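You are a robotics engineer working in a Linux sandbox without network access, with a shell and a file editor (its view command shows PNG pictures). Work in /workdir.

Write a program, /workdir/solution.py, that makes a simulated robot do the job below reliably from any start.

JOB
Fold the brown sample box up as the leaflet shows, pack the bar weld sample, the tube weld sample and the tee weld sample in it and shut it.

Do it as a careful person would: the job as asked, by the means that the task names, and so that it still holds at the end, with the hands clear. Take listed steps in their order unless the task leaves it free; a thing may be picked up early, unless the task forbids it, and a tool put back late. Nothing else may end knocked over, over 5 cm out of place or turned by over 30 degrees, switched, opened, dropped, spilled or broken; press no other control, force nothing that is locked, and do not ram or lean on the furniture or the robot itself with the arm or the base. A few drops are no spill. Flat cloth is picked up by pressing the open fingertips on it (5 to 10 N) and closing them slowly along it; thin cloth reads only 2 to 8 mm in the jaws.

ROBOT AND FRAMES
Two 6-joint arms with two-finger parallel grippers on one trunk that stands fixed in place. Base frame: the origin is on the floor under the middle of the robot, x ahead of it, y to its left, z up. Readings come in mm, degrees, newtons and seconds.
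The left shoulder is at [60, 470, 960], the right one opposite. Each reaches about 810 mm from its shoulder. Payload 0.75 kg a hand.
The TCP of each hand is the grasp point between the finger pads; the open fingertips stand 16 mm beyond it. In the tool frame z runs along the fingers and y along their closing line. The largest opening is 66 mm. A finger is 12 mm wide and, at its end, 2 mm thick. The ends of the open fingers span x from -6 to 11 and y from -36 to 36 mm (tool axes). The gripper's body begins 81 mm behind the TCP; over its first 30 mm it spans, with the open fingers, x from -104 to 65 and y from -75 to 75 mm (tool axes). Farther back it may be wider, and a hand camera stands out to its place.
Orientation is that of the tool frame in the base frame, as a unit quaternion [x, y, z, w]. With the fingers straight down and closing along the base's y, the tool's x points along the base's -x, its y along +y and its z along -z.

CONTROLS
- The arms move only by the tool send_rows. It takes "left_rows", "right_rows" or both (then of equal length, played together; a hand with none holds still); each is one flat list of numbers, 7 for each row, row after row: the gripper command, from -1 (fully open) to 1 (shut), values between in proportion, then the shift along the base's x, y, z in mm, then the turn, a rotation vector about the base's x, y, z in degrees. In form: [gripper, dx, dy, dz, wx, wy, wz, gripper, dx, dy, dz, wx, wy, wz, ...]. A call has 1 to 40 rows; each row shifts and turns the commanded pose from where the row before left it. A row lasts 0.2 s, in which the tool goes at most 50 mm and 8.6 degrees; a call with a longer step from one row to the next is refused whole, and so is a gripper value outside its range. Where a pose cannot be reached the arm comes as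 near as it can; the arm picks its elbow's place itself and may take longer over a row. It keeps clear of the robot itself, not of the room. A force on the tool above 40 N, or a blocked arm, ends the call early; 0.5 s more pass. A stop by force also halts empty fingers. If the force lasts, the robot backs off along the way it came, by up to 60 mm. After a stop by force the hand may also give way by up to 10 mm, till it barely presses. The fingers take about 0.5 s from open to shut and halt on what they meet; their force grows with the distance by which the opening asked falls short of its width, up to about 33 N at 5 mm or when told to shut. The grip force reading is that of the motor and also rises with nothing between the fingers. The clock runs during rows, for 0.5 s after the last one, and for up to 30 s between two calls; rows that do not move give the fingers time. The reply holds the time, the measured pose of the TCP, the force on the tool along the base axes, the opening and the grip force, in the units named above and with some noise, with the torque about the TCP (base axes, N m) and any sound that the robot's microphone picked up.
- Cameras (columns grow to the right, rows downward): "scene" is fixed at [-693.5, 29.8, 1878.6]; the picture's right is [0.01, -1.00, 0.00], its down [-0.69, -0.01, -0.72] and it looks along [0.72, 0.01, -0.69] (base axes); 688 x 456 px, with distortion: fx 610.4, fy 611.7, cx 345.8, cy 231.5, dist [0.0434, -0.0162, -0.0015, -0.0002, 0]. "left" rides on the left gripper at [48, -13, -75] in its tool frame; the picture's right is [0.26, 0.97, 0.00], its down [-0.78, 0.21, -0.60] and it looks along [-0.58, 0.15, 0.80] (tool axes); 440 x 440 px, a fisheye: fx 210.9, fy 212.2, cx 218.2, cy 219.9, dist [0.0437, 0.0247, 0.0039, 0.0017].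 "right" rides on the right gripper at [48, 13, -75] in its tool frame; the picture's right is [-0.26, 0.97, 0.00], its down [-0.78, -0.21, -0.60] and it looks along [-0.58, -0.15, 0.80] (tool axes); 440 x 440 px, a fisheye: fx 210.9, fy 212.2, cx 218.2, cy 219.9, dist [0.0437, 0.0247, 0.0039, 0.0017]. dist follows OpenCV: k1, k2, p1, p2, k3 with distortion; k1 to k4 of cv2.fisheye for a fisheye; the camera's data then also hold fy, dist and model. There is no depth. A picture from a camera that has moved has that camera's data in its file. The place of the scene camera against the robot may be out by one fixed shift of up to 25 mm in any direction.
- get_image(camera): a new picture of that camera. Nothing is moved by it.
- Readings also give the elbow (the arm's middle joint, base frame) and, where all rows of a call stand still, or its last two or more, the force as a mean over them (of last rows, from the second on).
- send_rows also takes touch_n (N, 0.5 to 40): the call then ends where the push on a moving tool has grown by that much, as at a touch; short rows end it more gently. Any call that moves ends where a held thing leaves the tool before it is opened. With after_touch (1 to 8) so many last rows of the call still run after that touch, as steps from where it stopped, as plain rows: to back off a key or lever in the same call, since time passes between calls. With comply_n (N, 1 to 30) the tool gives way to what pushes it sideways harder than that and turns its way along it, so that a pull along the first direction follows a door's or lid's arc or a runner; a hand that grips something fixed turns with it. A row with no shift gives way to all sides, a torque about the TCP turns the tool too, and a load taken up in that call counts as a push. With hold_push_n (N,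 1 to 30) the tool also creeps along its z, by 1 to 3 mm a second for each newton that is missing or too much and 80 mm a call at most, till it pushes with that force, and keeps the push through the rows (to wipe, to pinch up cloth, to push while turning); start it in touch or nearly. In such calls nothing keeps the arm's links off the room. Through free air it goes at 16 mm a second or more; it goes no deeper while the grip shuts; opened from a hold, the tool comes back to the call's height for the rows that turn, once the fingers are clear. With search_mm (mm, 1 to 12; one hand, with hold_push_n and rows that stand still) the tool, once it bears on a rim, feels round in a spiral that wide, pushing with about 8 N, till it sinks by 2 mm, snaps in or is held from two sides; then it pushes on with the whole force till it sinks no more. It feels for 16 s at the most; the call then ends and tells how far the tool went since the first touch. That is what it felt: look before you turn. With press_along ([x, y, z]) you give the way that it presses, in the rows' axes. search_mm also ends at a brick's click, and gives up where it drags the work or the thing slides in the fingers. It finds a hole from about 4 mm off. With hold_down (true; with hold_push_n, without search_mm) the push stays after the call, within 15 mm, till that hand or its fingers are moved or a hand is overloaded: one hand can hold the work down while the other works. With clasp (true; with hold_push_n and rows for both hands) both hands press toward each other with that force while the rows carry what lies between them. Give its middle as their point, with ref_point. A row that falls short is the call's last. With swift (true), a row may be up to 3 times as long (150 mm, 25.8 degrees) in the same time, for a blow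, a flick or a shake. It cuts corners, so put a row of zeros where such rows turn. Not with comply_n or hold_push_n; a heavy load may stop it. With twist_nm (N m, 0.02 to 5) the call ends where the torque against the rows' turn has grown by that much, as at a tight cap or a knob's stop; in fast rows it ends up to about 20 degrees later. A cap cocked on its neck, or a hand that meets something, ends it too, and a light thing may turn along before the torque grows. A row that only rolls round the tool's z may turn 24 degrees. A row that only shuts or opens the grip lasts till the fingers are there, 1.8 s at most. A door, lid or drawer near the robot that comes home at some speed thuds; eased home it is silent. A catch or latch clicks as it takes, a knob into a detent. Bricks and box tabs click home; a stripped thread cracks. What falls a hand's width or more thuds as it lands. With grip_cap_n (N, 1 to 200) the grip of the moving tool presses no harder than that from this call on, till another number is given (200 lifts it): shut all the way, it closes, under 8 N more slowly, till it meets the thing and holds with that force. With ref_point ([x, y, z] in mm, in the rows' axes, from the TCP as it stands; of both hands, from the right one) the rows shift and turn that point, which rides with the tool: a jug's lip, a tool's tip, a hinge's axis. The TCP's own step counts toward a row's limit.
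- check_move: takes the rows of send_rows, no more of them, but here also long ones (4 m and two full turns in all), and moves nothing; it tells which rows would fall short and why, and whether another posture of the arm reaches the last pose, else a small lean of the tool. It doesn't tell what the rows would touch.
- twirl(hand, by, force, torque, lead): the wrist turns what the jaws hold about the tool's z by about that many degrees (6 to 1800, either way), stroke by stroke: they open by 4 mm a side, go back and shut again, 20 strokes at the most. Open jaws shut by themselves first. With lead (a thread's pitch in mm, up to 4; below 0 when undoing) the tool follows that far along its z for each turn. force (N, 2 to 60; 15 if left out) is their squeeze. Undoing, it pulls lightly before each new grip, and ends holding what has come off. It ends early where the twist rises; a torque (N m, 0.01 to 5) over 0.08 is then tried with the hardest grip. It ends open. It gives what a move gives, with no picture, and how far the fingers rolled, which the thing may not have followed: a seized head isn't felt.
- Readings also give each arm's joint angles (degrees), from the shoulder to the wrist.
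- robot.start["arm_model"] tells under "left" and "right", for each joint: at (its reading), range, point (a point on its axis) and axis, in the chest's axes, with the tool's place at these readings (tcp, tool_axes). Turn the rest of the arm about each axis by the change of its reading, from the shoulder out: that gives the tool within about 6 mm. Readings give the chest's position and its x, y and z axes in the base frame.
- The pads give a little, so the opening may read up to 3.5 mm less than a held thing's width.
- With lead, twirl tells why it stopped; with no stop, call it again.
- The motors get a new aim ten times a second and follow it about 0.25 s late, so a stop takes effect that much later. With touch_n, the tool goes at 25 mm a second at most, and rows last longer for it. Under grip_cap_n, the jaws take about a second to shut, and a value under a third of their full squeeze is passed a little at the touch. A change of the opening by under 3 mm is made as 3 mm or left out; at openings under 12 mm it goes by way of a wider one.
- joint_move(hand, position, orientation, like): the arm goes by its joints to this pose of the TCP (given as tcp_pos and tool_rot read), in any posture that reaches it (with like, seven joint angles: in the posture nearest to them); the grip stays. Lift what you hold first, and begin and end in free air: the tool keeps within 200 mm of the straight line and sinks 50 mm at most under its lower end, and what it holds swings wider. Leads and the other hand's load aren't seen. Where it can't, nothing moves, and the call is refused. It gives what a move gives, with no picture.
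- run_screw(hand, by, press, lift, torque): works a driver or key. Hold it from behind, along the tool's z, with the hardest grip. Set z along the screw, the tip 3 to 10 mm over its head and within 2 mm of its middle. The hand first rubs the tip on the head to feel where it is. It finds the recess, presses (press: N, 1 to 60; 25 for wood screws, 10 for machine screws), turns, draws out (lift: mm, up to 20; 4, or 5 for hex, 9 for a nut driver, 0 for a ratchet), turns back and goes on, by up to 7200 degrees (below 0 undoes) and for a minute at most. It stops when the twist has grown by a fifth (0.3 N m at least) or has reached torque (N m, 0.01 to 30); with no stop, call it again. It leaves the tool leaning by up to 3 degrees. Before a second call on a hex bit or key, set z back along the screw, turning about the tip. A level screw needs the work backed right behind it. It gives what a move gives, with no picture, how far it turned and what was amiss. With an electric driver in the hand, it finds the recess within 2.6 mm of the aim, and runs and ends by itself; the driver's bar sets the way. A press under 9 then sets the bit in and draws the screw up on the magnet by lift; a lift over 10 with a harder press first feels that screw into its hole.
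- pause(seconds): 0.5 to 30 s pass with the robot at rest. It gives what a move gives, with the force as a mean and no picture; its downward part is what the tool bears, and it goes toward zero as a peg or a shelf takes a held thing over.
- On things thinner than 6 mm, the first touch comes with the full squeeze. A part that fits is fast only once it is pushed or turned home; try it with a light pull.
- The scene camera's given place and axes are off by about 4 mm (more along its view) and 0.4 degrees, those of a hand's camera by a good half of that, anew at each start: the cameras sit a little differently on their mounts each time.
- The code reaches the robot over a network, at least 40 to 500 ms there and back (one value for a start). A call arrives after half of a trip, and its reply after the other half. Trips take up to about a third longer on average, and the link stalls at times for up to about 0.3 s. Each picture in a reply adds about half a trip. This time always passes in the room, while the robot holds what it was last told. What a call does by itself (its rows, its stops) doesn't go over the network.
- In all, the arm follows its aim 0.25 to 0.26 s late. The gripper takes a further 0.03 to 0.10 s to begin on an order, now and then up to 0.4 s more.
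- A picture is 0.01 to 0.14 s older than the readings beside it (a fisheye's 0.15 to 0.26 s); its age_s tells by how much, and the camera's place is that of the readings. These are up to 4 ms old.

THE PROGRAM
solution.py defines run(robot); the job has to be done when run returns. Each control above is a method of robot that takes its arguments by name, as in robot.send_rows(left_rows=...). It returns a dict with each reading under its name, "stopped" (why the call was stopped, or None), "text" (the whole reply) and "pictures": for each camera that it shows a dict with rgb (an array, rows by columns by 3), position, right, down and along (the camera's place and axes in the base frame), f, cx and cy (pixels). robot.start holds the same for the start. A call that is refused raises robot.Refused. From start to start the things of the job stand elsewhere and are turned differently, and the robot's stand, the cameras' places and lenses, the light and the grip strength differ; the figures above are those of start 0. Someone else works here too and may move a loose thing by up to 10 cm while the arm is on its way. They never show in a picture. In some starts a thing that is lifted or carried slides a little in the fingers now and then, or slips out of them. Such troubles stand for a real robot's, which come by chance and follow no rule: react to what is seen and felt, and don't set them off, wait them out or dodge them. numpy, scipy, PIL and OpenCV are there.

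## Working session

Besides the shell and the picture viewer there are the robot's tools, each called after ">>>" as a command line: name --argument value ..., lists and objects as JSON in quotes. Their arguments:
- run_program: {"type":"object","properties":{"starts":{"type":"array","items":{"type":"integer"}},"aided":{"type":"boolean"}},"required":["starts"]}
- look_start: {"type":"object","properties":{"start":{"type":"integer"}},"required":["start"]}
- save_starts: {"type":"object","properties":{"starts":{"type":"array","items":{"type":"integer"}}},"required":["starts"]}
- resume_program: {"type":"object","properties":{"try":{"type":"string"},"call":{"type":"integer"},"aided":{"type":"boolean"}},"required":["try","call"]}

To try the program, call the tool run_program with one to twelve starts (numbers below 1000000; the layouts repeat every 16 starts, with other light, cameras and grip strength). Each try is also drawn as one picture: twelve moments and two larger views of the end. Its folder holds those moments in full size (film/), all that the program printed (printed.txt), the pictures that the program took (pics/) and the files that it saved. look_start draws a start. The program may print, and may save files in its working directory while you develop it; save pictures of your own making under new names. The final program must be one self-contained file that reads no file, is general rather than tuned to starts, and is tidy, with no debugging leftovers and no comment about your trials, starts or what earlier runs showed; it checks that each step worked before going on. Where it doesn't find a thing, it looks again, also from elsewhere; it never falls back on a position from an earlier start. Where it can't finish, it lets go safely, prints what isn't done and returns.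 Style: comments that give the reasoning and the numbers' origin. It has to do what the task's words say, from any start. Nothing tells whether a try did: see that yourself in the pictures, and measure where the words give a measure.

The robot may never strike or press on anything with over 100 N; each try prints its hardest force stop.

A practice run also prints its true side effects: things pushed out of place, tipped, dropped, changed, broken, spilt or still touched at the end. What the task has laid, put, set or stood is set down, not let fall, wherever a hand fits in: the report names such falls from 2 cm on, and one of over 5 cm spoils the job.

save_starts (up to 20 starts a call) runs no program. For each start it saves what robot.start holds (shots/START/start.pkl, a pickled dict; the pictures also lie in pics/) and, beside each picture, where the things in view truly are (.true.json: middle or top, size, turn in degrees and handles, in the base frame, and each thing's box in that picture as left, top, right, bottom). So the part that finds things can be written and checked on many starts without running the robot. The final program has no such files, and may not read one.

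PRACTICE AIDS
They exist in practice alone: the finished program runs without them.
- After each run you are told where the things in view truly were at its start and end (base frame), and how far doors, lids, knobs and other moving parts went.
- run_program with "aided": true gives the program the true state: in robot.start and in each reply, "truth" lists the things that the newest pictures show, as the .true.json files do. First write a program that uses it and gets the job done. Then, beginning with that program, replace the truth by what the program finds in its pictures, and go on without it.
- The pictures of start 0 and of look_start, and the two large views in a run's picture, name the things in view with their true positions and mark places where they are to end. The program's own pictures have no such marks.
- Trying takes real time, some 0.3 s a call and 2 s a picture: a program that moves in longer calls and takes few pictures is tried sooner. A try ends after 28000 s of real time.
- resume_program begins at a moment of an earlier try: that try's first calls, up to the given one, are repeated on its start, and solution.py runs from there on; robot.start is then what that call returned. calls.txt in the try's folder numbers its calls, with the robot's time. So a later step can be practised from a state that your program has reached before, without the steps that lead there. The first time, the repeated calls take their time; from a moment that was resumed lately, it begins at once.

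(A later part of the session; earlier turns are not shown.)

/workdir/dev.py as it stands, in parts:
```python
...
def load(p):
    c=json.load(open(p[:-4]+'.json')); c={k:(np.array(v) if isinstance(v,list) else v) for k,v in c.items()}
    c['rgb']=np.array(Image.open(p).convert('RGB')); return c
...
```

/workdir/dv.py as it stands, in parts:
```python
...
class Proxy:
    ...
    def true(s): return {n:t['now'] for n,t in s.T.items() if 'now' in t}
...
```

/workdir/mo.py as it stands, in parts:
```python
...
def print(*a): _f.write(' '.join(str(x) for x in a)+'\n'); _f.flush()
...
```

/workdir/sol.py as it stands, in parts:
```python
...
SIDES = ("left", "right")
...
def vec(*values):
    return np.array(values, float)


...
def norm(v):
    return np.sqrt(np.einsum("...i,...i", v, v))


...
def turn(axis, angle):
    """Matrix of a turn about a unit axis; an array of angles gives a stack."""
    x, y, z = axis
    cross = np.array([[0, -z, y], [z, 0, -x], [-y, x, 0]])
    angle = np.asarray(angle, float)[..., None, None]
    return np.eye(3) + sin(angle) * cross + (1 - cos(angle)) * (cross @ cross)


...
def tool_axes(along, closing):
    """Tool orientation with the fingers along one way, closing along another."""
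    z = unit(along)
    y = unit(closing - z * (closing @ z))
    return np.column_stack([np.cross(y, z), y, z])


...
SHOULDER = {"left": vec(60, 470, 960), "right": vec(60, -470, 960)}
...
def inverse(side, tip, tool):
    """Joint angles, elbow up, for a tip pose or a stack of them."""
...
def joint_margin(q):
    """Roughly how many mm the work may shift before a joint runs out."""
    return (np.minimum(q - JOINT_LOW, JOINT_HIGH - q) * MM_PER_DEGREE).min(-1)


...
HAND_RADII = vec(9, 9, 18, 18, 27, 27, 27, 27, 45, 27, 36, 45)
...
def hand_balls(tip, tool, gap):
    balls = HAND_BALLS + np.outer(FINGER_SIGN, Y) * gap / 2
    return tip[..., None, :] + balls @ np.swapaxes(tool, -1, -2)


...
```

View /workdir/v/a.png

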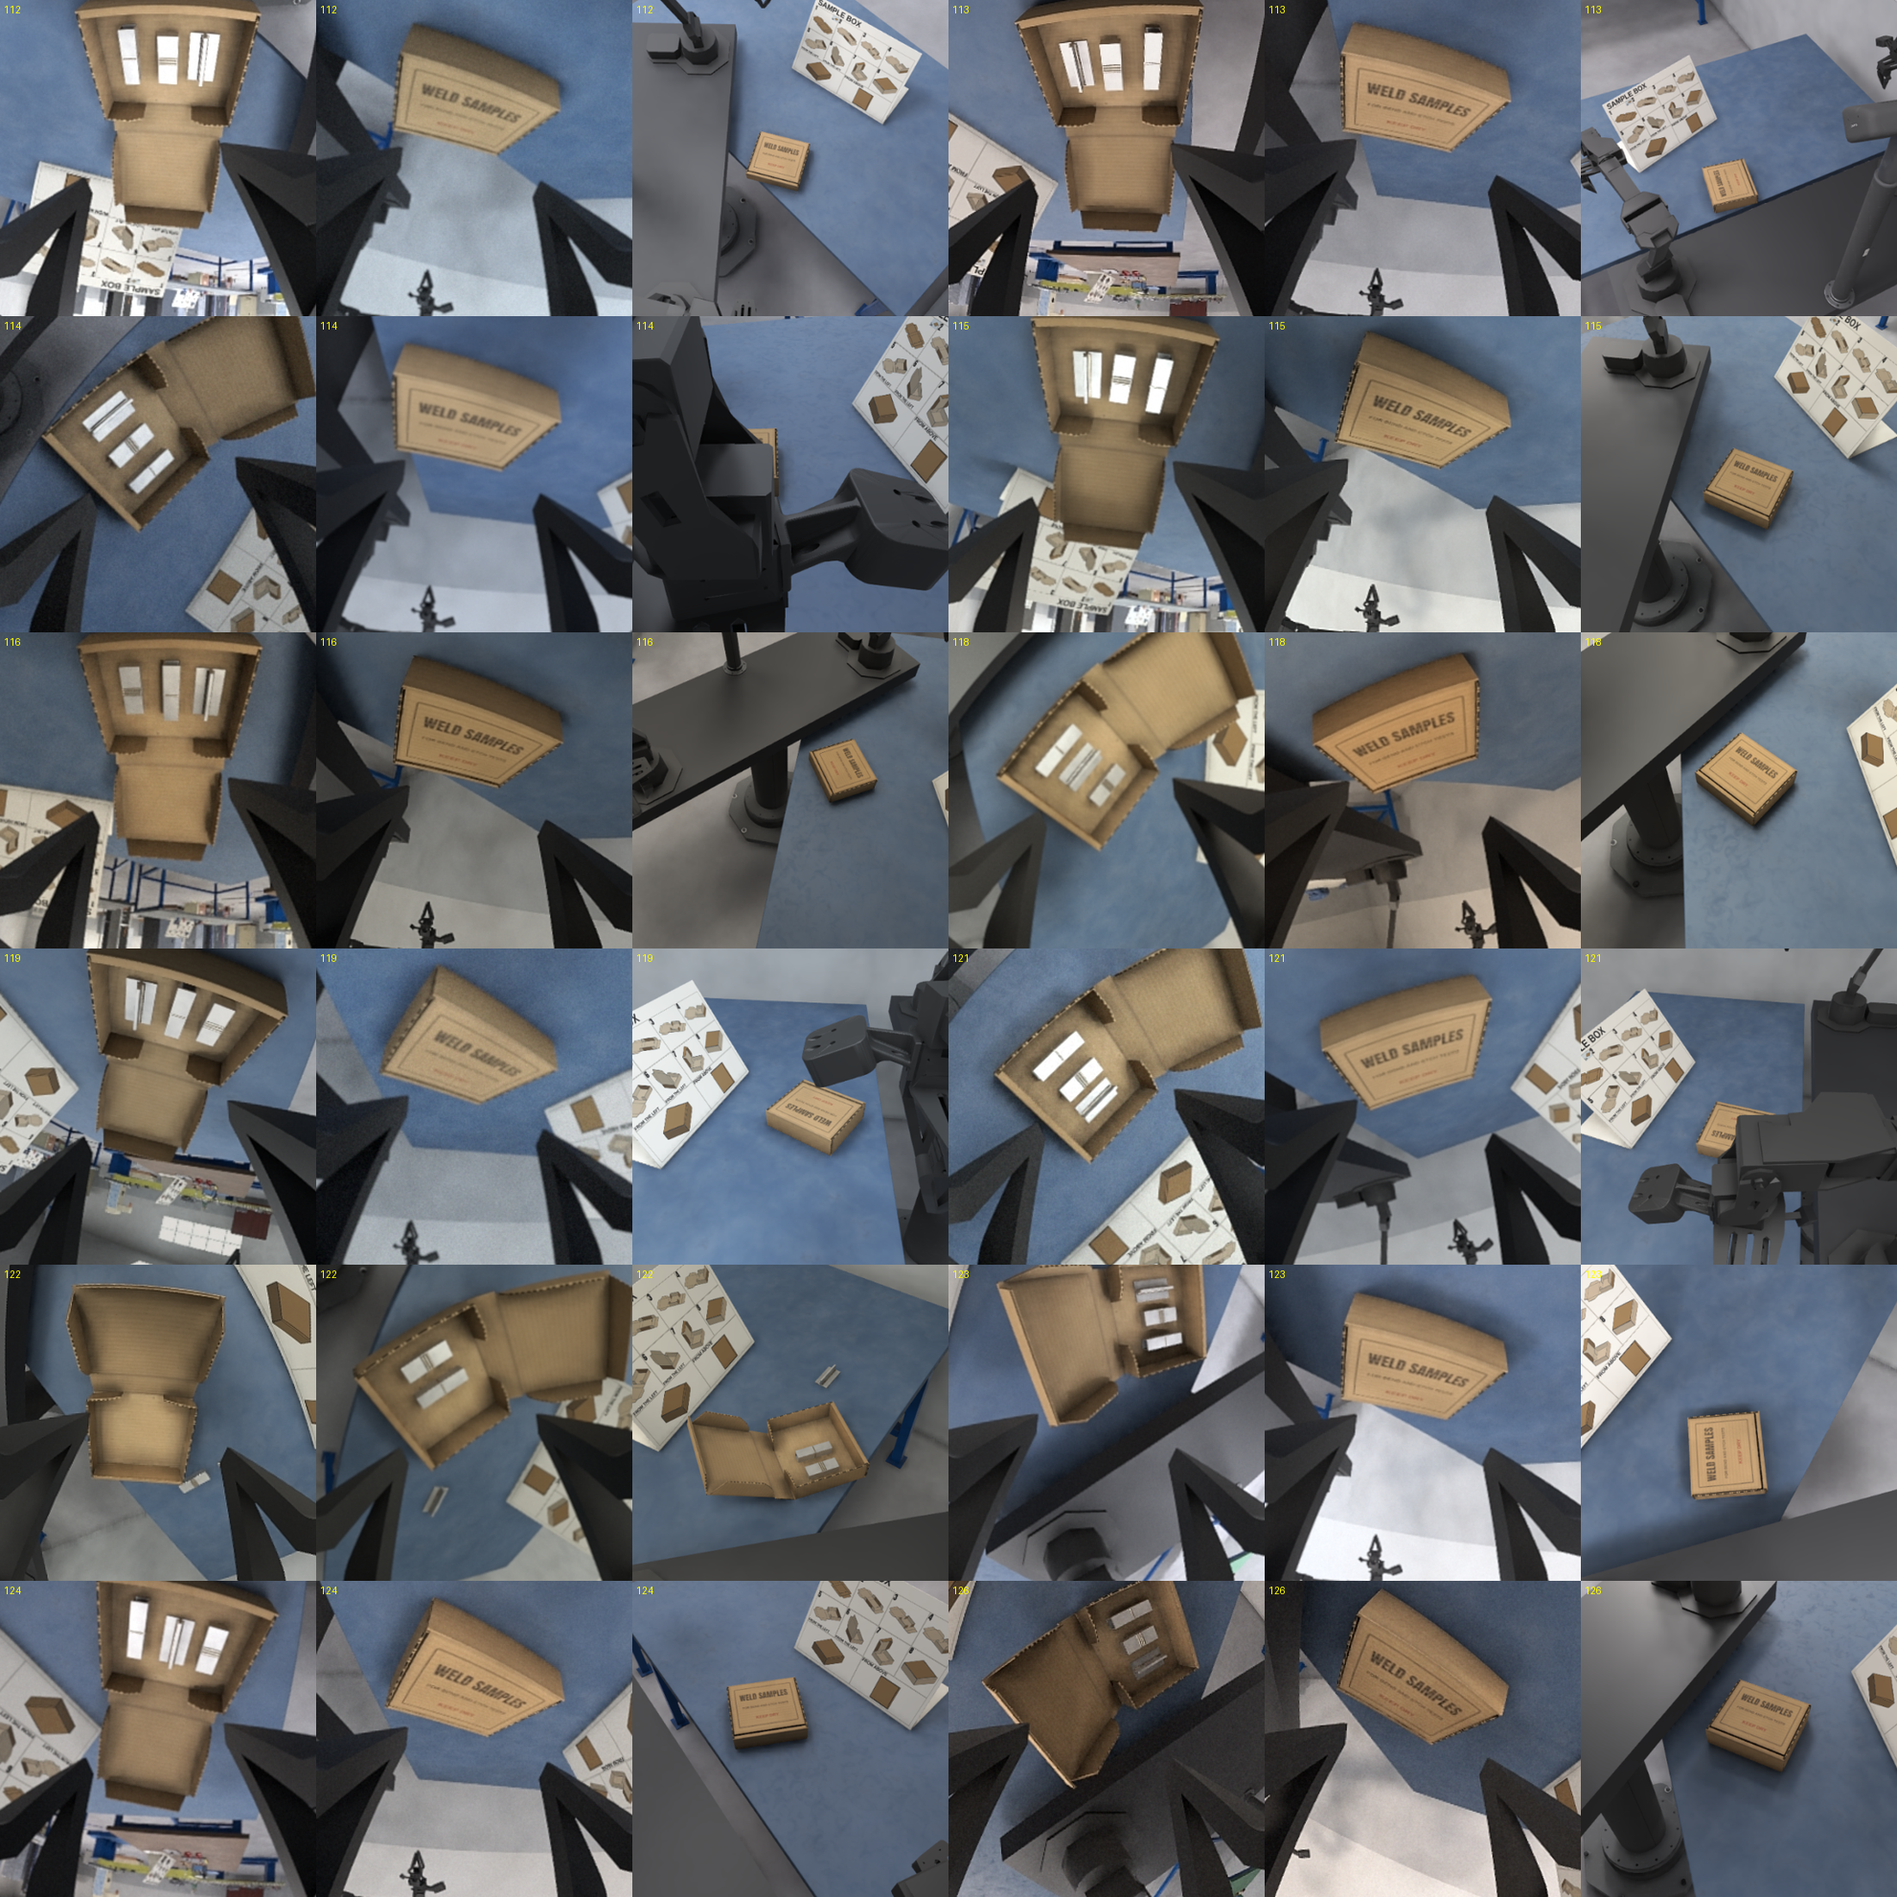

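```bash
cd /workdir; sed -n '/^def set_down/,/^class Step/p' src/7_steps.py | head -130; sed -n '/^def nearest_joints/,/^def [a-m]/p;/^def joint_margin/,/^def [a-i]/p' src/1_geometry.py | head -70; tail -12 runs/082_start122/calls.txt
```

```text
def set_down(arm, pose):
    arm.play(lifted(pose, 14 * Z), pace=15)
    arm.trim()
    check_load(arm)
    arm.play(pose._replace(push=-2 * Z), pace=5, rest=1)
    free = pose._replace(gap=max(arm.opening() + 11, 16))
    arm.play(free, least=3)
    arm.play(lifted(free, 75 * Z))


@contextmanager
def carrying(job, arm, pose):
    """Hold a sample; after a setback it is put back, for letting go would drop it."""
    held = take_up(job, arm, pose)
    try:
        yield
    except Setback:
        if arm.opening() > 1.5 and arm.gap == 0:
            job.travel(arm, lifted(held, LIFT * Z), load=LOAD)
            set_down(arm, held)
        raise


def way_aside(job, sample, swept):
    """The arm, grasp and pose to set down that best put a sample out of a cloud's way, or None."""
    bench, cloud, size = job.bench, job.tracker.shape().cloud(), sample.length / 2
    spots = bench_grid(25, job.tracker.height() + TIP_HEIGHT, 0, (PLATFORM_EDGE, -600), (800, 700)).reshape(-1, 3)
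    found = [grasp for grasp in grasps(job, sample)
             if cloud_room(hand_balls(*grasp[3][:3]), HAND_RADII, cloud) > 0]
    best, plan = -np.inf, None
    with bench.without([sample]):
        room = np.min([bench.room(spots[:, None], size), cloud_room(spots[:, None], size + 25, cloud),
                       bench.support(spots) - size], 0)
        spots = spots[(room > 15) & (cloud_room(spots[:, None], size, swept) > 15)]
        merit = (cloud_room(spots[:, None], size, swept).clip(max=100) - norm(spots[:, :2] - sample.centre) / 8
                 + norm(spots[:, :2] - SHARED_ZONE).clip(max=400) / 2)
        for cost, side, _, pose in {grasp[1]: grasp for grasp in found[::-1]}.values():
            for tool in turn(Z, np.arange(0, 360, 30)) @ pose.tool:
                balls = hand_balls(spots, tool, SPREAD)
                margin = np.min([path_margin(inverse(side, spots[:, None] + np.outer((0, LIFT), Z), tool)),
                                 bench.room(balls, HAND_RADII), cloud_room(balls, HAND_RADII, cloud)], 0)
                total = np.where(margin > 25, merit - cost, -np.inf)
                if total.max(initial=-np.inf) > best:
                    best, plan = total.max(), (job.arms[side], pose, Pose(spots[total.argmax()], tool, 0))
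    return plan


def set_aside(job, sample, swept):
    plan = way_aside(job, sample, swept)
    if plan:
        sample = inspect(job, *plan[:2])
        plan = way_aside(job, sample, swept)
    if not plan:
        slide_sample(job, sample, swept)
        return
    arm, pose, spot = plan
    job.make_room(arm.side)
    with carrying(job, arm, pose):
        job.travel(arm, lifted(spot, LIFT * Z), load=LOAD)
        set_down(arm, spot)
    heading = atan2(spot.tool[1, 1], spot.tool[0, 1]) + 90
    job.bench.set_samples(job.bench.samples + [sample._replace(centre=spot.tip[:2], heading=heading)])


def slide_sample(job, sample, swept):
    """Draw a sample along under the fingertips, to within easy reach and out of a cloud's way."""
    bench, height = job.bench, job.tracker.height()
    shifts = np.array([turn(Z, bearing) @ X * length for bearing in range(0, 360, 15) for length in (70, 110, 150, 190)])
    paths = np.r_[sample.centre, height + SAMPLE_HEIGHT / 2] + np.linspace(0, 1, 8)[:, None] * shifts[:, None]
    spots, size, cloud = paths[..., None, :], sample.length / 2, job.tracker.shape().cloud()
    with bench.without([sample]):
        room = np.min([bench.room(spots, size), cloud_room(spots, size, cloud), bench.support(paths) - size], 0)
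        ends = paths[:, -1]
        reach = np.min([norm((ends - SHOULDER[side])[:, :2]) for side in SIDES], 0)
        # Within 580 mm of a shoulder the hand can take a sample whichever way it lies.
        merit = (cloud_room(spots[:, -1], size, swept).clip(max=70) + 2 * room[:, -1].clip(max=35)
                 - (reach - 580).clip(0) - norm(shifts) / 8
                 + 10 * (room.min(1) - room[:, 0].clip(max=10)).clip(max=0))
        path = paths[merit.argmax()]
        trials = list(itertools.product(range(0, 360, 20), range(-50, 51, 10)))
        tools = np.array([turn(Z, yaw) @ turn(Y, pitch) @ tool_axes(-Z, Y) for yaw, pitch in trials])
        balls = hand_balls(path[:, None] + SAMPLE_HEIGHT / 2 * Z, tools, 0)
        clear = np.minimum(bench.room(balls, HAND_RADII), cloud_room(balls, HAND_RADII, cloud)).min(0) + 10
    margins = {side: np.minimum(joint_margin(inverse(side, path[:, None], tools)).min(0), clear) for side in SIDES}
    side = max(SIDES, key=lambda side: margins[side].max())
    if margins[side].max() < -10:
        raise OutOfReach()
    # Among the easy ways, the one with the camera on the upper side sees the sample best.
    arm, tool = job.arms[side], tools[(margins[side].clip(max=30) + 5 * tools[:, 2, 0]).argmax()]
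    sample = inspect(job, arm, Pose(path[0], tool))
    start = Pose(np.r_[sample.centre, height + SAMPLE_HEIGHT + 12], tool, 0)
    job.travel(arm, lifted(start, 40 * Z))
    arm.play(start)
    arm.trim()
    # Aimed at the tee's flange, the springy arm presses harder on the taller samples.
    start = start._replace(tip=np.r_[sample.centre, height + 6], push=-4 * Z)
    end = start._replace(tip=np.r_[path[-1, :2], height + 6], push=3 * unit(path[-1] - path[0]) - 4 * Z)
    arm.play(start, pace=8, rest=1)
    arm.play(end, pace=12, rest=1)
    arm.play(lifted(end, 60 * Z), pace=12)
    bench.set_samples([other._replace(centre=end.tip[:2]) if other is sample else other for other in bench.samples])
    job.travel(arm, backed(end._replace(gap=OPEN), 200), rest=2)
    bench.spot_samples(job.picture(arm))


# ---------------------------------------------------------------- the steps

def spring_back(peak):
    """The angle that a crease keeps after some seconds at a peak angle, as measured."""
    return 0.66 * peak - 8.4


class Step:
def nearest_joints(side, tip, tool):
    return np.clip(inverse(side, tip, tool), JOINT_LOW - 3, JOINT_HIGH + 3)


def joint_margin(q):
def joint_margin(q):
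    """Roughly how many mm the work may shift before a joint runs out."""
    return (np.minimum(q - JOINT_LOW, JOINT_HIGH - q) * MM_PER_DEGREE).min(-1)


def path_margin(q):
    """The same for each of some paths through key poses; the wrist may come straight between two."""
    bends = q[..., 4, None] * np.stack([cos(q[..., 3]), sin(q[..., 3])], -1)
    starts, changes = bends[:, :-1], np.diff(bends, axis=1)
    share = np.clip(-(starts * changes).sum(-1) / (norm(changes) ** 2 + 1e-9), 0, 1)
    straightest = norm(starts + share[..., None] * changes).min(1, initial=90)
    margin = np.minimum(joint_margin(q).min(1), (straightest - JOINT_LOW[4]) * MM_PER_DEGREE[4])
    unwinds = (abs(np.diff(q, axis=1)) > 150).any((1, 2))
    return np.where(unwinds, -99, margin)

535 1065.8 s send_rows
536 1068.6 s send_rows
537 1068.7 s get_image
538 1070.5 s send_rows
539 1071.5 s send_rows
540 1072.5 s send_rows
541 1073.9 s send_rows
542 1075.1 s send_rows
543 1076.3 s send_rows
544 1079.7 s send_rows
545 1079.8 s get_image
546 1084.8 s send_rows
```

```bash
cd /workdir; sed -n '/^def joint_margin/,$p' src/1_geometry.py | head -60; sed -n '/^class Sample\|^Sample/,/^def grey/p' src/5_bench.py | head -20; grep -n "def \|^class " src/5_bench.py src/6_planner.py; sed -n 1,40p fk.py | cut -c1-220
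```

```text
def joint_margin(q):
    """Roughly how many mm the work may shift before a joint runs out."""
    return (np.minimum(q - JOINT_LOW, JOINT_HIGH - q) * MM_PER_DEGREE).min(-1)


def path_margin(q):
    """The same for each of some paths through key poses; the wrist may come straight between two."""
    bends = q[..., 4, None] * np.stack([cos(q[..., 3]), sin(q[..., 3])], -1)
    starts, changes = bends[:, :-1], np.diff(bends, axis=1)
    share = np.clip(-(starts * changes).sum(-1) / (norm(changes) ** 2 + 1e-9), 0, 1)
    straightest = norm(starts + share[..., None] * changes).min(1, initial=90)
    margin = np.minimum(joint_margin(q).min(1), (straightest - JOINT_LOW[4]) * MM_PER_DEGREE[4])
    unwinds = (abs(np.diff(q, axis=1)) > 150).any((1, 2))
    return np.where(unwinds, -99, margin)

Sample = namedtuple("Sample", "centre heading length width")


def bench_grid(cell, height, margin=0, low=MAP_LOW, high=MAP_HIGH):
    x, y = (np.arange(a - margin, b + margin, cell) for a, b in zip(low, high))
    return np.stack(np.broadcast_arrays(x[:, None], y, height), -1).astype(np.float32)


def signed_distance(mask):
    """Distance in mm from a set of map cells, negative inside it."""
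    if mask.all() or not mask.any():
        return np.full(mask.shape, -999 if mask.all() else 999, np.float32)
    outside, inside = (cv2.distanceTransform(m.astype(np.uint8), cv2.DIST_L2, 5) for m in (~mask, mask))
    return (outside - inside) * MAP_CELL


def opened(mask, size):
    kernel = cv2.getStructuringElement(cv2.MORPH_ELLIPSE, (size, size))
    return cv2.morphologyEx(mask.astype(np.uint8), cv2.MORPH_OPEN, kernel) > 0

src/5_bench.py:15:def bench_grid(cell, height, margin=0, low=MAP_LOW, high=MAP_HIGH):
src/5_bench.py:20:def signed_distance(mask):
src/5_bench.py:28:def opened(mask, size):
src/5_bench.py:33:def convex_hull(mask):
src/5_bench.py:40:def prism_distance(beside, above):
src/5_bench.py:44:def grey_blobs(view, grid, allowed):
src/5_bench.py:71:class Bench:
src/5_bench.py:74:    def __init__(self, tracker, views):
src/5_bench.py:89:        def bench_hull(mask):
src/5_bench.py:108:    def setback(self):
src/5_bench.py:120:    def cells(self, points):
src/5_bench.py:125:    def support(self, points):
src/5_bench.py:129:    def set_samples(self, samples):
src/5_bench.py:138:    def spot_samples(self, view):
src/5_bench.py:151:    def bare_spots(self, sample, view):
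src/5_bench.py:157:    def forget(self, point):
src/5_bench.py:160:    def sample_near(self, point, within):
src/5_bench.py:167:    def without(self, samples):
src/5_bench.py:176:    def sample_balls(self):
src/5_bench.py:183:    def in_tray(self, point):
src/5_bench.py:187:    def room(self, centres, radii):
src/5_bench.py:190:    def rooms(self, centres, radii):
src/5_bench.py:215:def hand_balls(tip, tool, gap):
src/5_bench.py:220:def cloud_room(centres, radii, cloud):
src/6_planner.py:9:def placed(points, places, height):
src/6_planner.py:15:def moved(pose, origin, axes):
src/6_planner.py:19:def lifted(pose, shift):
src/6_planner.py:23:class Way:
src/6_planner.py:30:    def __init__(self, side, flip, keys, origin=np.zeros(3), heading=0, cloud=np.zeros((0, 3))):
src/6_planner.py:38:    def in_box(self, pose):
src/6_planner.py:41:    def margin(self, bench, places):
src/6_planner.py:52:    def gap_to(self, other):
src/6_planner.py:56:class Berth:
src/6_planner.py:59:    def __init__(self, balls, radii, cloud, side=None):
src/6_planner.py:62:    def margin(self, bench, places):
src/6_planner.py:68:def ways(*frame, **more):
src/6_planner.py:74:def alone(choices):
src/6_planner.py:78:def together(firsts, seconds):
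src/6_planner.py:82:def ease(need, bench, places):
src/6_planner.py:88:class Planner:
src/6_planner.py:101:    def __init__(self, bench, grips, can_turn):
src/6_planner.py:136:    def distance(self, cell):
src/6_planner.py:139:    def target(self, needs, least):
src/6_planner.py:157:    def first_leg(self, goal):
src/6_planner.py:171:    def path(self, region, goal):
"""dry run of planner and steps on saved bench maps (dev only)"""
import sys,traceback,os; from tv import *; import sol
def truth(s):
    T={}
    for f in glob.glob(f'/workdir/shots/{s}/pics/*.true.json'):
        for t in json.load(open(f))['things']: T[t['name']]=t
    return T
class Fake:
    class Refused(Exception): pass
    def __init__(s,n): s.start=pickle.load(open(f'/workdir/shots/{n}/start.pkl','rb')); s.r=dict(s.start); s.r['text']=''; s.t=0; s.n=0
    def rep(s,dt): s.t+=dt+.3; s.n+=1; return dict(s.r)
    def joint_move(s,hand,position,orientation,like): return s.rep(1)
    def pause(s,seconds): return s.rep(seconds)
    def send_rows(s,grip_cap_n=None,**kw):
        (k,rows),=kw.items(); h=k[:-5]; rows=np.reshape(rows,(-1,7)); assert len(rows)<=40 and norm(rows[:,1:4]).max()<=50 and norm(rows[:,4:]).max()<=8.6
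        p=vec(*s.r[h+'_tcp_pos']); R=Rotation.from_quat(s.r[h+'_tool_rot']).as_matrix()
        for r in rows: p=p+r[1:4]; R=turn_by(r[4:])@R
        s.r[h+'_tcp_pos']=p; s.r[h+'_tool_rot']=Rotation.from_matrix(R).as_quat(); s.r[h+'_finger_gap']=max(33*(1-r[0]),s.grip); return s.rep(.5+.2*len(rows))
    grip=2
_p=Raise.pinch
def pinch(s,*a,**k):
    rb=s.job.link.robot; g=rb.grip; rb.grip=s.span
    try: _p(s,*a,**k)
    finally: rb.grip=g
Raise.pinch=pinch
def dry(n,verbose=True,seed=0):
    rng=np.random.default_rng(seed); rb=Fake(n); j=Job(rb); T=truth(n); b=T['brown sample box']; j.tracker.mean[PLACE]=*b['centre'][:2],b['yaw']; log=[]
    j.bench=Bench.__new__(Bench); j.bench.tracker=j.tracker; j.bench.inside,j.bench.standing=pickle.load(open(f'/workdir/maps/{n}.pkl','rb'))
    j.bench.inside=j.bench.inside-25*(n in (0,3,4,6,10,11,14))
    j.bench.set_samples([Sample(vec(*t['centre'][:2]),t['yaw'],t['size'][0]+6,t['size'][1]+8) for k,t in T.items() if 'weld' in k])
    j.survey=lambda:[j.park(a) for a in j.arms.values()]+[j.choose_first_side()]; j.confirm=lambda a:None; j.picture=lambda a:None; j.bench.spot_samples=lambda v:j.bench.samples; j.samples_in_tray=lambda:[]
    def look(afresh=False): j.view_of(j.arms[j.busy]); j.tracker.outcomes=[{}]; j.tracker.mean[PLACE]+=rng.normal(size=3)*(3,3,.7)
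    Shut.check=lambda s:setattr(s,'seen_shut',True); Pack.check=Step.check; SS=sol.set_aside; SL=sol.slide_sample; sol.slide_sample=lambda *a:(log.append('DRAG'),SL(*a)); j.bench.bare_spots=lambda *a:False
    def ss(job,sample,swept):
        old=[tuple(x.centre) for x in job.bench.samples]; g=rb.grip; rb.grip=10; SS(job,sample,swept); rb.grip=g; new=[x.centre for x in job.bench.samples if tuple(x.centre) not in old][0]; log.append(f'SLIDE{job.busy[0]
    sol.set_aside=ss
    j.look=look; Hand.check_grip=lambda s,w:None; Arm.trim=lambda s,t=0:None; Arm.error=lambda s:np.zeros(3); fs=Job.attempt; j.search=lambda n:None; P=Planner.first_leg; A=Job.arrange
    def leg(s,goal):
        g,p=P(s,goal); log.append(f'>{g.side[0]}({p[-1][0]:.0f},{p[-1][1]:.0f},{p[-1][2]:.0f})'); return g,p
    def arrange(need,park=True):
```

```bash
cd /workdir; sed -n '/^HAND_/p;/^JOINT_/p;/^MM_PER/p;/^SAMPLE_/p' src/*.py; sed -n 192,228p src/5_bench.py; sed -n 40,80p fk.py | cut -c1-260; cat > an10.py <<'E'
from sol import *
import glob,json
for pitch in (30,42,50,55,60,65,70):
  out=[]
  for spin in (0,90,180):
    tool=turn(Y,-pitch)@tool_axes(-Z,Y)@turn(Z,spin)
    r=np.arange(600,820,2.); tips=np.c_[SHOULDER['left'][0]+r,SHOULDER['left'][1]+0*r,750+0*r]
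    m=joint_margin(inverse('left',tips,tool)); b=hand_balls(tips[:1],tool,0)
    out.append(f"spin{spin} x_z{tool[2,0]:+.1f} r0={r[m>0].max(initial=0):.0f} r-10={r[m>-10].max(initial=0):.0f} floor={(b[...,2]-HAND_RADII)[0,2:].min()-740:.0f}")
  print(pitch,*out,sep=' | ')
far=[]
for s in range(16):
    T={}
    for f in glob.glob(f'shots/{s}/pics/*.true.json'):
        for t in json.load(open(f))['things']: T[t['name']]=t
    far.append([round(min(norm(vec(*t['centre'][:2])-SHOULDER[h][:2]) for h in SIDES)) for k,t in T.items() if 'weld' in k])
print(far, {k:t['size'] for k,t in T.items() if 'weld' in k})
E
python an10.py
```

```text
JOINT_LOW = vec(-170, -60, 41, -168, 14, -168)
JOINT_HIGH = vec(170, 66, 160, 168, 120, 168)
MM_PER_DEGREE = vec(5, 4, 1.7, 2, 3, 2)  # shift of the work that uses a degree up
SAMPLE_HEIGHT = 22                      # the tallest sample lies 20 high
HAND_BALLS = np.array([(0, 3, -10), (0, -3, -10), (0, 8, -41), (0, -8, -41), (0, 10, -71), (0, -10, -71),
HAND_RADII = vec(9, 9, 18, 18, 27, 27, 27, 27, 45, 27, 36, 45)
HAND_GAP = 8   # between the hands' balls; at this the robot lets them work side by side

        Each is less a margin for what its map may be out by.
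        """
        cells, up = self.cells(centres), centres[..., 2] - self.tracker.height()
        footing = self.cells(centres[..., :2] - np.minimum(up, STAND_HEIGHT)[..., None] * self.setback)
        stand = prism_distance(self.standing[footing], up - STAND_HEIGHT) - 20
        samples = prism_distance(self.loose[cells], up - SAMPLE_HEIGHT) - 6
        # Card that lies flat passes under the platform, which is 35 mm above the bench.
        platform = prism_distance(centres[..., 0] - PLATFORM_EDGE, centres[..., 2] - PLATFORM_TOP) - 15
        bases = np.hypot(centres[..., 0] - SHOULDER["left"][0], abs(centres[..., 1]) - SHOULDER["left"][1])
        robot = np.minimum(platform, np.minimum(centres[..., 0] - TRUNK_EDGE, bases - BASE_RADIUS))
        robot = np.where(up + radii < 25, norm(centres[..., :2]) - COLUMN_RADIUS, robot)
        return (np.array([stand, robot, samples]) - radii).min(-1)


# Balls that enclose a hand, from the fingertips: three to a finger (these move
# with the opening), the rail's ends, motor, camera, camera mount and wrist.
HAND_BALLS = np.array([(0, 3, -10), (0, -3, -10), (0, 8, -41), (0, -8, -41), (0, 10, -71), (0, -10, -71),
                       (0, 48, -111), (0, -48, -111), (0, 0, -141), (38, 0, -106), (-74, 0, -136), (0, 0, -216)], float)
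HAND_RADII = vec(9, 9, 18, 18, 27, 27, 27, 27, 45, 27, 36, 45)
FINGER_SIGN = vec(1, -1, 1, -1, 1, -1, 0, 0, 0, 0, 0, 0)


def hand_balls(tip, tool, gap):
    balls = HAND_BALLS + np.outer(FINGER_SIGN, Y) * gap / 2
    return tip[..., None, :] + balls @ np.swapaxes(tool, -1, -2)


def cloud_room(centres, radii, cloud):
    """Least clearance of each set of balls from a cloud of points."""
    return (norm(centres[..., None, :] - cloud).min(-1) - radii).min(-1)

    def arrange(need,park=True):
        hs=A(j,need,park); log.append(''.join(h.arm.side[0] for h in hs[:1 if not park else 2])+f'{j.margins(need).max():.0f}'); return hs
    def step(st):
        rb.grip=10 if isinstance(st,(Latch,Pack,BendBack)) else 2; log.append('')==0 or getattr(j,'last',0) is st or setattr(j,'last',st) or log.append('|'+''.join(w[0] for w in getattr(st,'name',type(st).__name__).split())); fs(j,st)
    Planner.first_leg=leg; j.attempt=step; j.arrange=arrange; sol.print=lambda s:log.append('!'+s[:110]); t0=time.time()
    try: j.run()
    except Exception: log.append(traceback.format_exc()[-330:])
    sol.set_aside=SS; sol.slide_sample=SL; Planner.first_leg=P; print(n,f'{rb.t:.0f}s {rb.n}c cpu{time.time()-t0:.0f}',' '.join(filter(None,log))); return j
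if __name__=='__main__':
    for n in sys.argv[1:]: dry(int(n))
30 | spin0 x_z-0.5 r0=690 r-10=696 floor=28 | spin90 x_z-0.0 r0=692 r-10=698 floor=24 | spin180 x_z+0.5 r0=0 r-10=0 floor=28
42 | spin0 x_z-0.7 r0=718 r-10=724 floor=22 | spin90 x_z-0.0 r0=718 r-10=726 floor=17 | spin180 x_z+0.7 r0=0 r-10=0 floor=22
50 | spin0 x_z-0.8 r0=0 r-10=738 floor=18 | spin90 x_z-0.0 r0=0 r-10=738 floor=12 | spin180 x_z+0.8 r0=0 r-10=0 floor=5
55 | spin0 x_z-0.8 r0=0 r-10=0 floor=13 | spin90 x_z-0.0 r0=0 r-10=0 floor=7 | spin180 x_z+0.8 r0=0 r-10=0 floor=-9
60 | spin0 x_z-0.9 r0=0 r-10=0 floor=3 | spin90 x_z-0.0 r0=0 r-10=0 floor=-3 | spin180 x_z+0.9 r0=0 r-10=0 floor=-22
65 | spin0 x_z-0.9 r0=0 r-10=0 floor=-7 | spin90 x_z-0.0 r0=0 r-10=0 floor=-14 | spin180 x_z+0.9 r0=0 r-10=0 floor=-36
70 | spin0 x_z-0.9 r0=0 r-10=0 floor=-16 | spin90 x_z-0.0 r0=0 r-10=0 floor=-24 | spin180 x_z+0.9 r0=0 r-10=0 floor=-49
[[675, 609, 547], [602, 469, 336], [587, 648, 463], [616, 533, 503], [487, 677, 625], [310, 358, 547], [677, 641, 508], [510, 393, 510], [559, 428, 519], [419, 289, 472], [663, 589, 686], [653, 510, 529], [378, 487, 299], [282, 368, 492], [501, 628, 675], [333, 496, 534]] {'bar weld sample': [70.0, 25.0, 16.0], 'tube weld sample': [80.0, 20.0, 20.0], 'tee weld sample': [70.0, 36.0, 20.0]}
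```

```bash
cd /workdir; sed -n '/^class Step/,/^class RaiseFront/p' src/7_steps.py; grep -h "passed its limit" runs/06[4-9]*/trace.txt runs/070*/trace.txt | grep -v "^#" | cut -c1-110
```

```text
class Step:
    """A part of the job.  The job calls act() and check() until done() or out of patience."""

    patience = 6

    def __init__(self, job, title, *creases):
        self.job, self.title, self.creases, self.tries = job, title, creases, 0

    def angle(self, name):
        return self.job.tracker.angles()[name]

    def check(self):
        self.job.look()

    def close(self):
        """Called once the step has been seen to be done."""


class Raise(Step):
    """Lift a panel that lies on the bench, with one hand.

    The inner fingertip pins the card just inside the crease, the outer one
    closes on the panel's edge, and the hand rolls about the inner tip.
    """

    patience = 10
    # On a flat panel the pinning tip slides if the squeeze is much over half the press.
    # Pushing inward, by less than the bench's friction holds, takes load off it.
    SQUEEZE, INWARD = 10, 0.33

    def __init__(self, job, name, span, goal, spots):
        super().__init__(job, f"fold up the {name}", name)
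        self.name, self.span, self.goal = name, span, goal
        # The outer tip is to be on the bench and the inner one, with most of the load, on the card.
        self.level = -atan2(0.8 * CARD, span + 12)
        keys = [self.pin(4, lean, span + 4, up=up) for lean, up in ((-3, 90), (-3, 0), (25, 0), (48, 0))]
        self.pinching = alone(way for along in spots for way in ways(keys, *crease_frame(name, along)))

    def pin(self, u, lean, gap, opening=None, press=0, up=0):
        return across(u, CARD + up + 2 * max(0, sin(lean)), lean, gap, 1, (self.INWARD * press, -press), opening)

    def approach(self, hand, pose):
        hand.come(lifted(pose, 90 * Z), pose)

    def pinch(self, top):
        hand, = self.job.arrange(self.pinching)
        arm, start = hand.arm, self.angle(self.name)
        flat, span = start < 6, self.span * cos(start) + CARD * sin(start)
        wide, least_gap = min(OPEN, span + 12), span - 14

        def both_down(u, push=(0, 0), opening=None, up=0):
            return across(u, CARD / 2 + up, self.level, wide, 0, push, opening)

        self.approach(hand, both_down(-span / 2, up=5))
        self.job.tracker.expect(nudged=[name for name in HINGES if self.name in lineage(name) and WIDTH[name] > 10])
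        hand.play(both_down(-span / 2, (0, -12)), least=3)
        hand.feel_height()
        # The outer tip tends to stay put on the bench, so closing draws the hand outward.
        middle = -span / 2 - 2.5
        hand.play(both_down(-span / 2, (0, -18)), both_down(middle, (18 * self.INWARD, -18), span - 8),
                  least=3, cap=self.SQUEEZE if flat else 14)
        hand.follow()
        pivot, closed, lean = middle + (arm.opening() + PAD_GIVE) / 2, arm.opening(), self.level

        def roll(last, press):
            gap, first = arm.opening() + PAD_GIVE, -arm.push[2]
            hand.play(*(self.pin(pivot, lean + (last - lean) * t, gap, least_gap, first + (press - first) * t)
                        for t in steps((last - lean) / 5.5)))
            return last

        if flat and closed < span - 5:
            self.level += 0.9  # the inner tip was not down on the card
        else:
            lean = roll(20, 18)
            if flat and arm.opening() < span - 9:
                self.level += -0.8 if closed > span + 3 else 0.6  # a tip has slipped: the outer one, or the inner
            else:
                lean = roll(top, 12)
                self.job.tracker.expect({self.name: spring_back(min(90, start + top + 4))})
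                self.job.link.wait(4)
        # A leaning tip that is pressed into the crease sticks there; unloaded and set upright it comes free.
        hand.play(self.pin(pivot, lean, arm.opening() + PAD_GIVE, least_gap, 2), least=2)
        hand.play(self.pin(pivot, lean, min(OPEN, arm.opening() + 12), up=1), least=3, cap=FULL_GRIP)
        upright = self.pin(pivot, min(lean, 6), OPEN)
        hand.play(upright._replace(push=-4 * Z), backed(upright, 8), backed(upright, 80))


class Fold(Raise):
    """Fold a panel until it stays about upright: raise it, take it by its faces and overbend it."""

    DEPTH = 14     # of the grip; the rest of the panel must clear the jaws when bent over
    STEEPEST = 42  # lean at which the hand's body still clears the far wall
    HALF = 98      # a peak that leaves a side steep enough to turn the box by

    def __init__(self, job, name, goal=80, peak=148, dwell=5, width=None, spots=(0, -25, 25)):
        super().__init__(job, name, WIDTH[name], goal, spots)
        self.width, self.peak, self.dwell, self.bends = width or WIDTH[name], peak, dwell, 0
        self.graspable = 17  # from this angle on the outer finger fits under the edge
        self.bending, self.half_bending = (self.ways_to_bend(top, spots) for top in (peak, self.HALF))

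    def ways_to_bend(self, peak, spots):
        keys = [backed(self.entry(20), 45), self.entry(20)]
        keys += [self.held(angle) for angle in np.linspace(85, min(peak, 90 + self.STEEPEST), 3)]
        return alone(way for along in spots for way in ways(keys, *crease_frame(self.name, along)))

    def entry(self, angle):
        first = max(angle, 60)
        u, z = on_panel(-self.DEPTH, first, (angle - first) / 20, on_panel(self.width, angle))
        return across(u, max(z, 7.5), first - 90, 26)

    def held(self, angle):
        # Past the steepest lean the panel turns on between the jaws and pries them apart.
        askew = max(0, angle - 90 - self.STEEPEST)
        # Pressing down keeps the box from sliding away under the crease's spring.
        return across(*on_panel(self.width - self.DEPTH, angle, -self.DEPTH * sin(askew) / 2), angle - 90 - askew,
                      push=(0, -np.interp(angle, (70, 110, 150), (0, 9, 11))))

    def done(self):
        return self.angle(self.name) >= self.goal - (8 if self.bends >= 3 else 0)

    def needs(self):
        return [self.pinching, self.bending][int(self.angle(self.name) >= self.graspable):]

    def act(self):
        if self.angle(self.name) < self.graspable:
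            self.pinch(48)
            return
        try:
            self.overbend(self.peak + 5 * bool(self.bends), self.bending)
        except OutOfReach:
            if box_grips(self.job.tracker.angles())[1]:
                raise
            self.overbend(self.HALF, self.half_bending)

    def overbend(self, peak, need):
        hand, = self.job.arrange(need)
        start, last = self.angle(self.name), min(peak, 90 + self.STEEPEST)
        entry, first = self.entry(start), max(start, 60)
        hand.come(backed(entry, 45), entry)
        self.job.tracker.expect({self.name: start})
        self.graspable = min(start + 10, 55)  # should this grip miss, raise the panel further first
        hand.play(entry._replace(gap=0), least=3)
        hand.play(self.held(first), least=1 + (first - start) / 10)
        hand.check_grip(self.name)
        self.bends += peak >= self.peak
        hand.play(*(self.held(first + (last - first) * t) for t in steps(10)))
        if peak > last:
            hand.play(*(self.held(last + (peak - last) * t) for t in steps(5)), cap=8)
        self.job.link.wait(self.dwell)
        hand.play(*(self.held(angle)._replace(push=NO_FORCE)
                    for angle in np.linspace(peak, spring_back(peak), 11)[1:]))
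        hand.check_grip(self.name)
        self.job.tracker.assume({self.name: spring_back(peak) - 3}, 5)
        # A side's ears meet the bench while it is bent over, and stay splayed by this much.
        self.job.tracker.assume({panel.name: -8 * (peak > 130) for panel in PANELS if panel.parent == self.name}, 1.5)
        hand.let_go(20, 45)


class RaiseFront(Raise):
84 take_along:1326 l e6,-8,0 F-0,7,-0 g65.5 stopped in row 2 (left hand): the force on the tool passed its lim
57 take_along:1326 l e77,112,0 F-1,-7,-1 g65.6 stopped in row 3 (left hand): the force on the tool passed its 
67 take_along:1326 l e70,110,0 F-0,-7,0 g65.6 stopped in row 3 (left hand): the force on the tool passed its l
78 take_along:1326 l e19,53,0 F-1,-8,0 g65.9 stopped in row 7 (left hand): the force on the tool passed its li
527 trim:356 l e-2,-7,20 F-2,2,2 g25.6 stopped in row 2 (left hand): the force on the tool passed its limit at
536 trim:356 l e0,-4,20 F-3,5,1 g26.0 stopped in row 2 (left hand): the force on the tool passed its limit at 
545 trim:356 l e2,-5,20 F-2,5,2 g26.0 stopped in row 2 (left hand): the force on the tool passed its limit at 
629 swing_and_tuck:2029 l e13,33,67 F10,-3,8 g44.1 stopped in row 4 (left hand): the force on the tool passed 
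650 swing_and_tuck:2029 l e20,44,42 F10,-6,-1 g45.3 stopped in row 6 (left hand): the force on the tool passed
691 swing_and_tuck:2035 l e18,36,52 F-15,6,1 g64.8 stopped in row 7 (left hand): the force on the tool passed 
86 overbend:1731 l e27,3,22 F0,-1,4 g13.5 stopped in row 5 (left hand): the force on the tool passed its limit
112 roll:1650 l e2,-2,-4 F3,-4,-3 g39.2 stopped in row 6 (left hand): the force on the tool passed its limit a
580 swing_and_tuck:2036 l e1,19,45 F-10,13,5 g64.7 stopped in row 15 (left hand): the force on the tool passed
```

```bash
cd /workdir; for r in 082_start114 082_start116 082_start119 075_start96 073_start82; do echo "$r: "; python - runs/$r <<'E'
import sys
L=[l.split() for l in open(sys.argv[1]+'/calls.txt')]; t=[float(l[1]) for l in L]; d=[(int(L[i][0]),t[i]-t[i-1],L[i][3]) for i in range(1,len(L))]
f=lambda x:f"{x[1]:.1f}{'' if x[2]=='send_rows' else x[2][0]}"
# a withdraw is: send, send, joint_move, travel, picture ; wings lie between the latch and BendBack
P=[x[0] for x in d if x[2]=='pause' and x[1]>13.5]
for i,x in enumerate(d):
    if x[2]=='joint_move' and P[0]-70<x[0]<P[-1]+60 and d[i+2][2]=='get_image' and 0.95<d[i-2][1]<1.5 and d[i-3][1]<2.6 and not any(y[2]=='pause' for y in d[i-8:i]):
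        print('  ',d[i-14][0],' '.join(map(f,d[i-14:i+3])))
print('   dwell at',P)
E
done; grep -n -B12 -A6 "trim:356 l e-2,-7,20" runs/06*/trace.txt | cut -c1-170 | sed 's/^runs\/\([0-9_a-z]*\)\/trace.txt-[0-9]*-//' 
```

```text
082_start114: 
   353 2.0 4.6p 1.5 1.1 2.8 2.2 0.1g 3.4 0.0g 1.3 1.0 1.0 1.3 1.4 0.8j 3.6 0.1g
   dwell at [378, 432]
082_start116: 
   288 1.6 2.2 1.3 1.6 1.5 1.1 1.4 1.6 1.5 1.3 2.0 2.1 1.3 1.3 1.0j 3.5 0.2g
   367 1.8 14.7p 3.2 1.6 1.1 2.4 0.2g 4.6 0.2g 1.7 1.1 1.1 1.4 1.5 1.0j 5.4 0.2g
   dwell at [335, 368]
082_start119: 
   349 1.0 2.4 0.1g 2.8 0.0g 1.8 1.0 1.0 1.2 1.8 1.8 1.3 1.2 1.2 0.9j 4.2 0.1g
   dwell at [346, 397]
075_start96: 
   396 1.8 4.6p 1.0 1.7 2.8 3.4 0.1g 4.5 0.1g 1.3 1.0 1.0 1.2 1.2 0.9j 3.6 0.1g
   dwell at [422, 474]
073_start82: 
   345 2.2 4.7p 1.2 1.5 2.9 2.4 0.3g 3.7 0.2g 1.7 1.1 1.4 1.4 1.4 1.0j 3.6 0.2g
   dwell at [371, 425]
520 travel:2203 l e1,-1,-1 F1,-1,-4 g65.6 lbe=90
521 view_of:2263 pic89 
#   look 521 @309,132,22 e2,-0,-0 bw=88(+1) lid=94(-14) iw=101(-7) wt=78(+8) flap=86(-10)
522 travel:2203 l e-0,-1,-0 F0,1,2 g65.6 
523 view_of:2263 pic90 
#   look 523 @309,132,22 e-0,-0,-0 bw=88(+2) lid=94(-14) iw=101(-7) wt=78(+8) flap=86(-10)
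# [523] 1051s Shut#2
#   move l 309,132,22 > 354,132,-1
524 travel:2203 l e-1,-2,-1 F-6,11,1 g25.6 
525 confirm:2296 pic91 
#  confirm @309,132,22 e2,5,0 bw=88(+2) lid=94(-14) iw=101(-7) wt=78(+8) flap=86(-10)
526 come:1309 l e-2,-6,20 F-2,3,28 g26.4 bw=91 lid=92 rbe=91 flap=88
runs/064_start46/trace.txt:654:527 trim:356 l e-2,-7,20 F-2,2,2 g25.6 stopped in row 2 (left hand): the force on the tool passed its limit at 51 N (th @=310,131,22 bar=30
# ! 527 To shut the lid: stopped in row 2 (left hand): the force on the tool passed its limit at 51 N (the readings are from after the stop
528 withdraw:2226 l e2,-1,0 F-3,3,10 g43.6 @=309,131,22 tee=258,110,753,110
529 withdraw:2227 l e5,-5,-7 F0,-1,-5 g43.6 bw=87 lid=94 rbe=89 flap=86
530 regain_command:257 
531 travel:2203 l e0,-0,-1 F6,-5,-1 g66.0 
532 view_of:2263 pic92 
```

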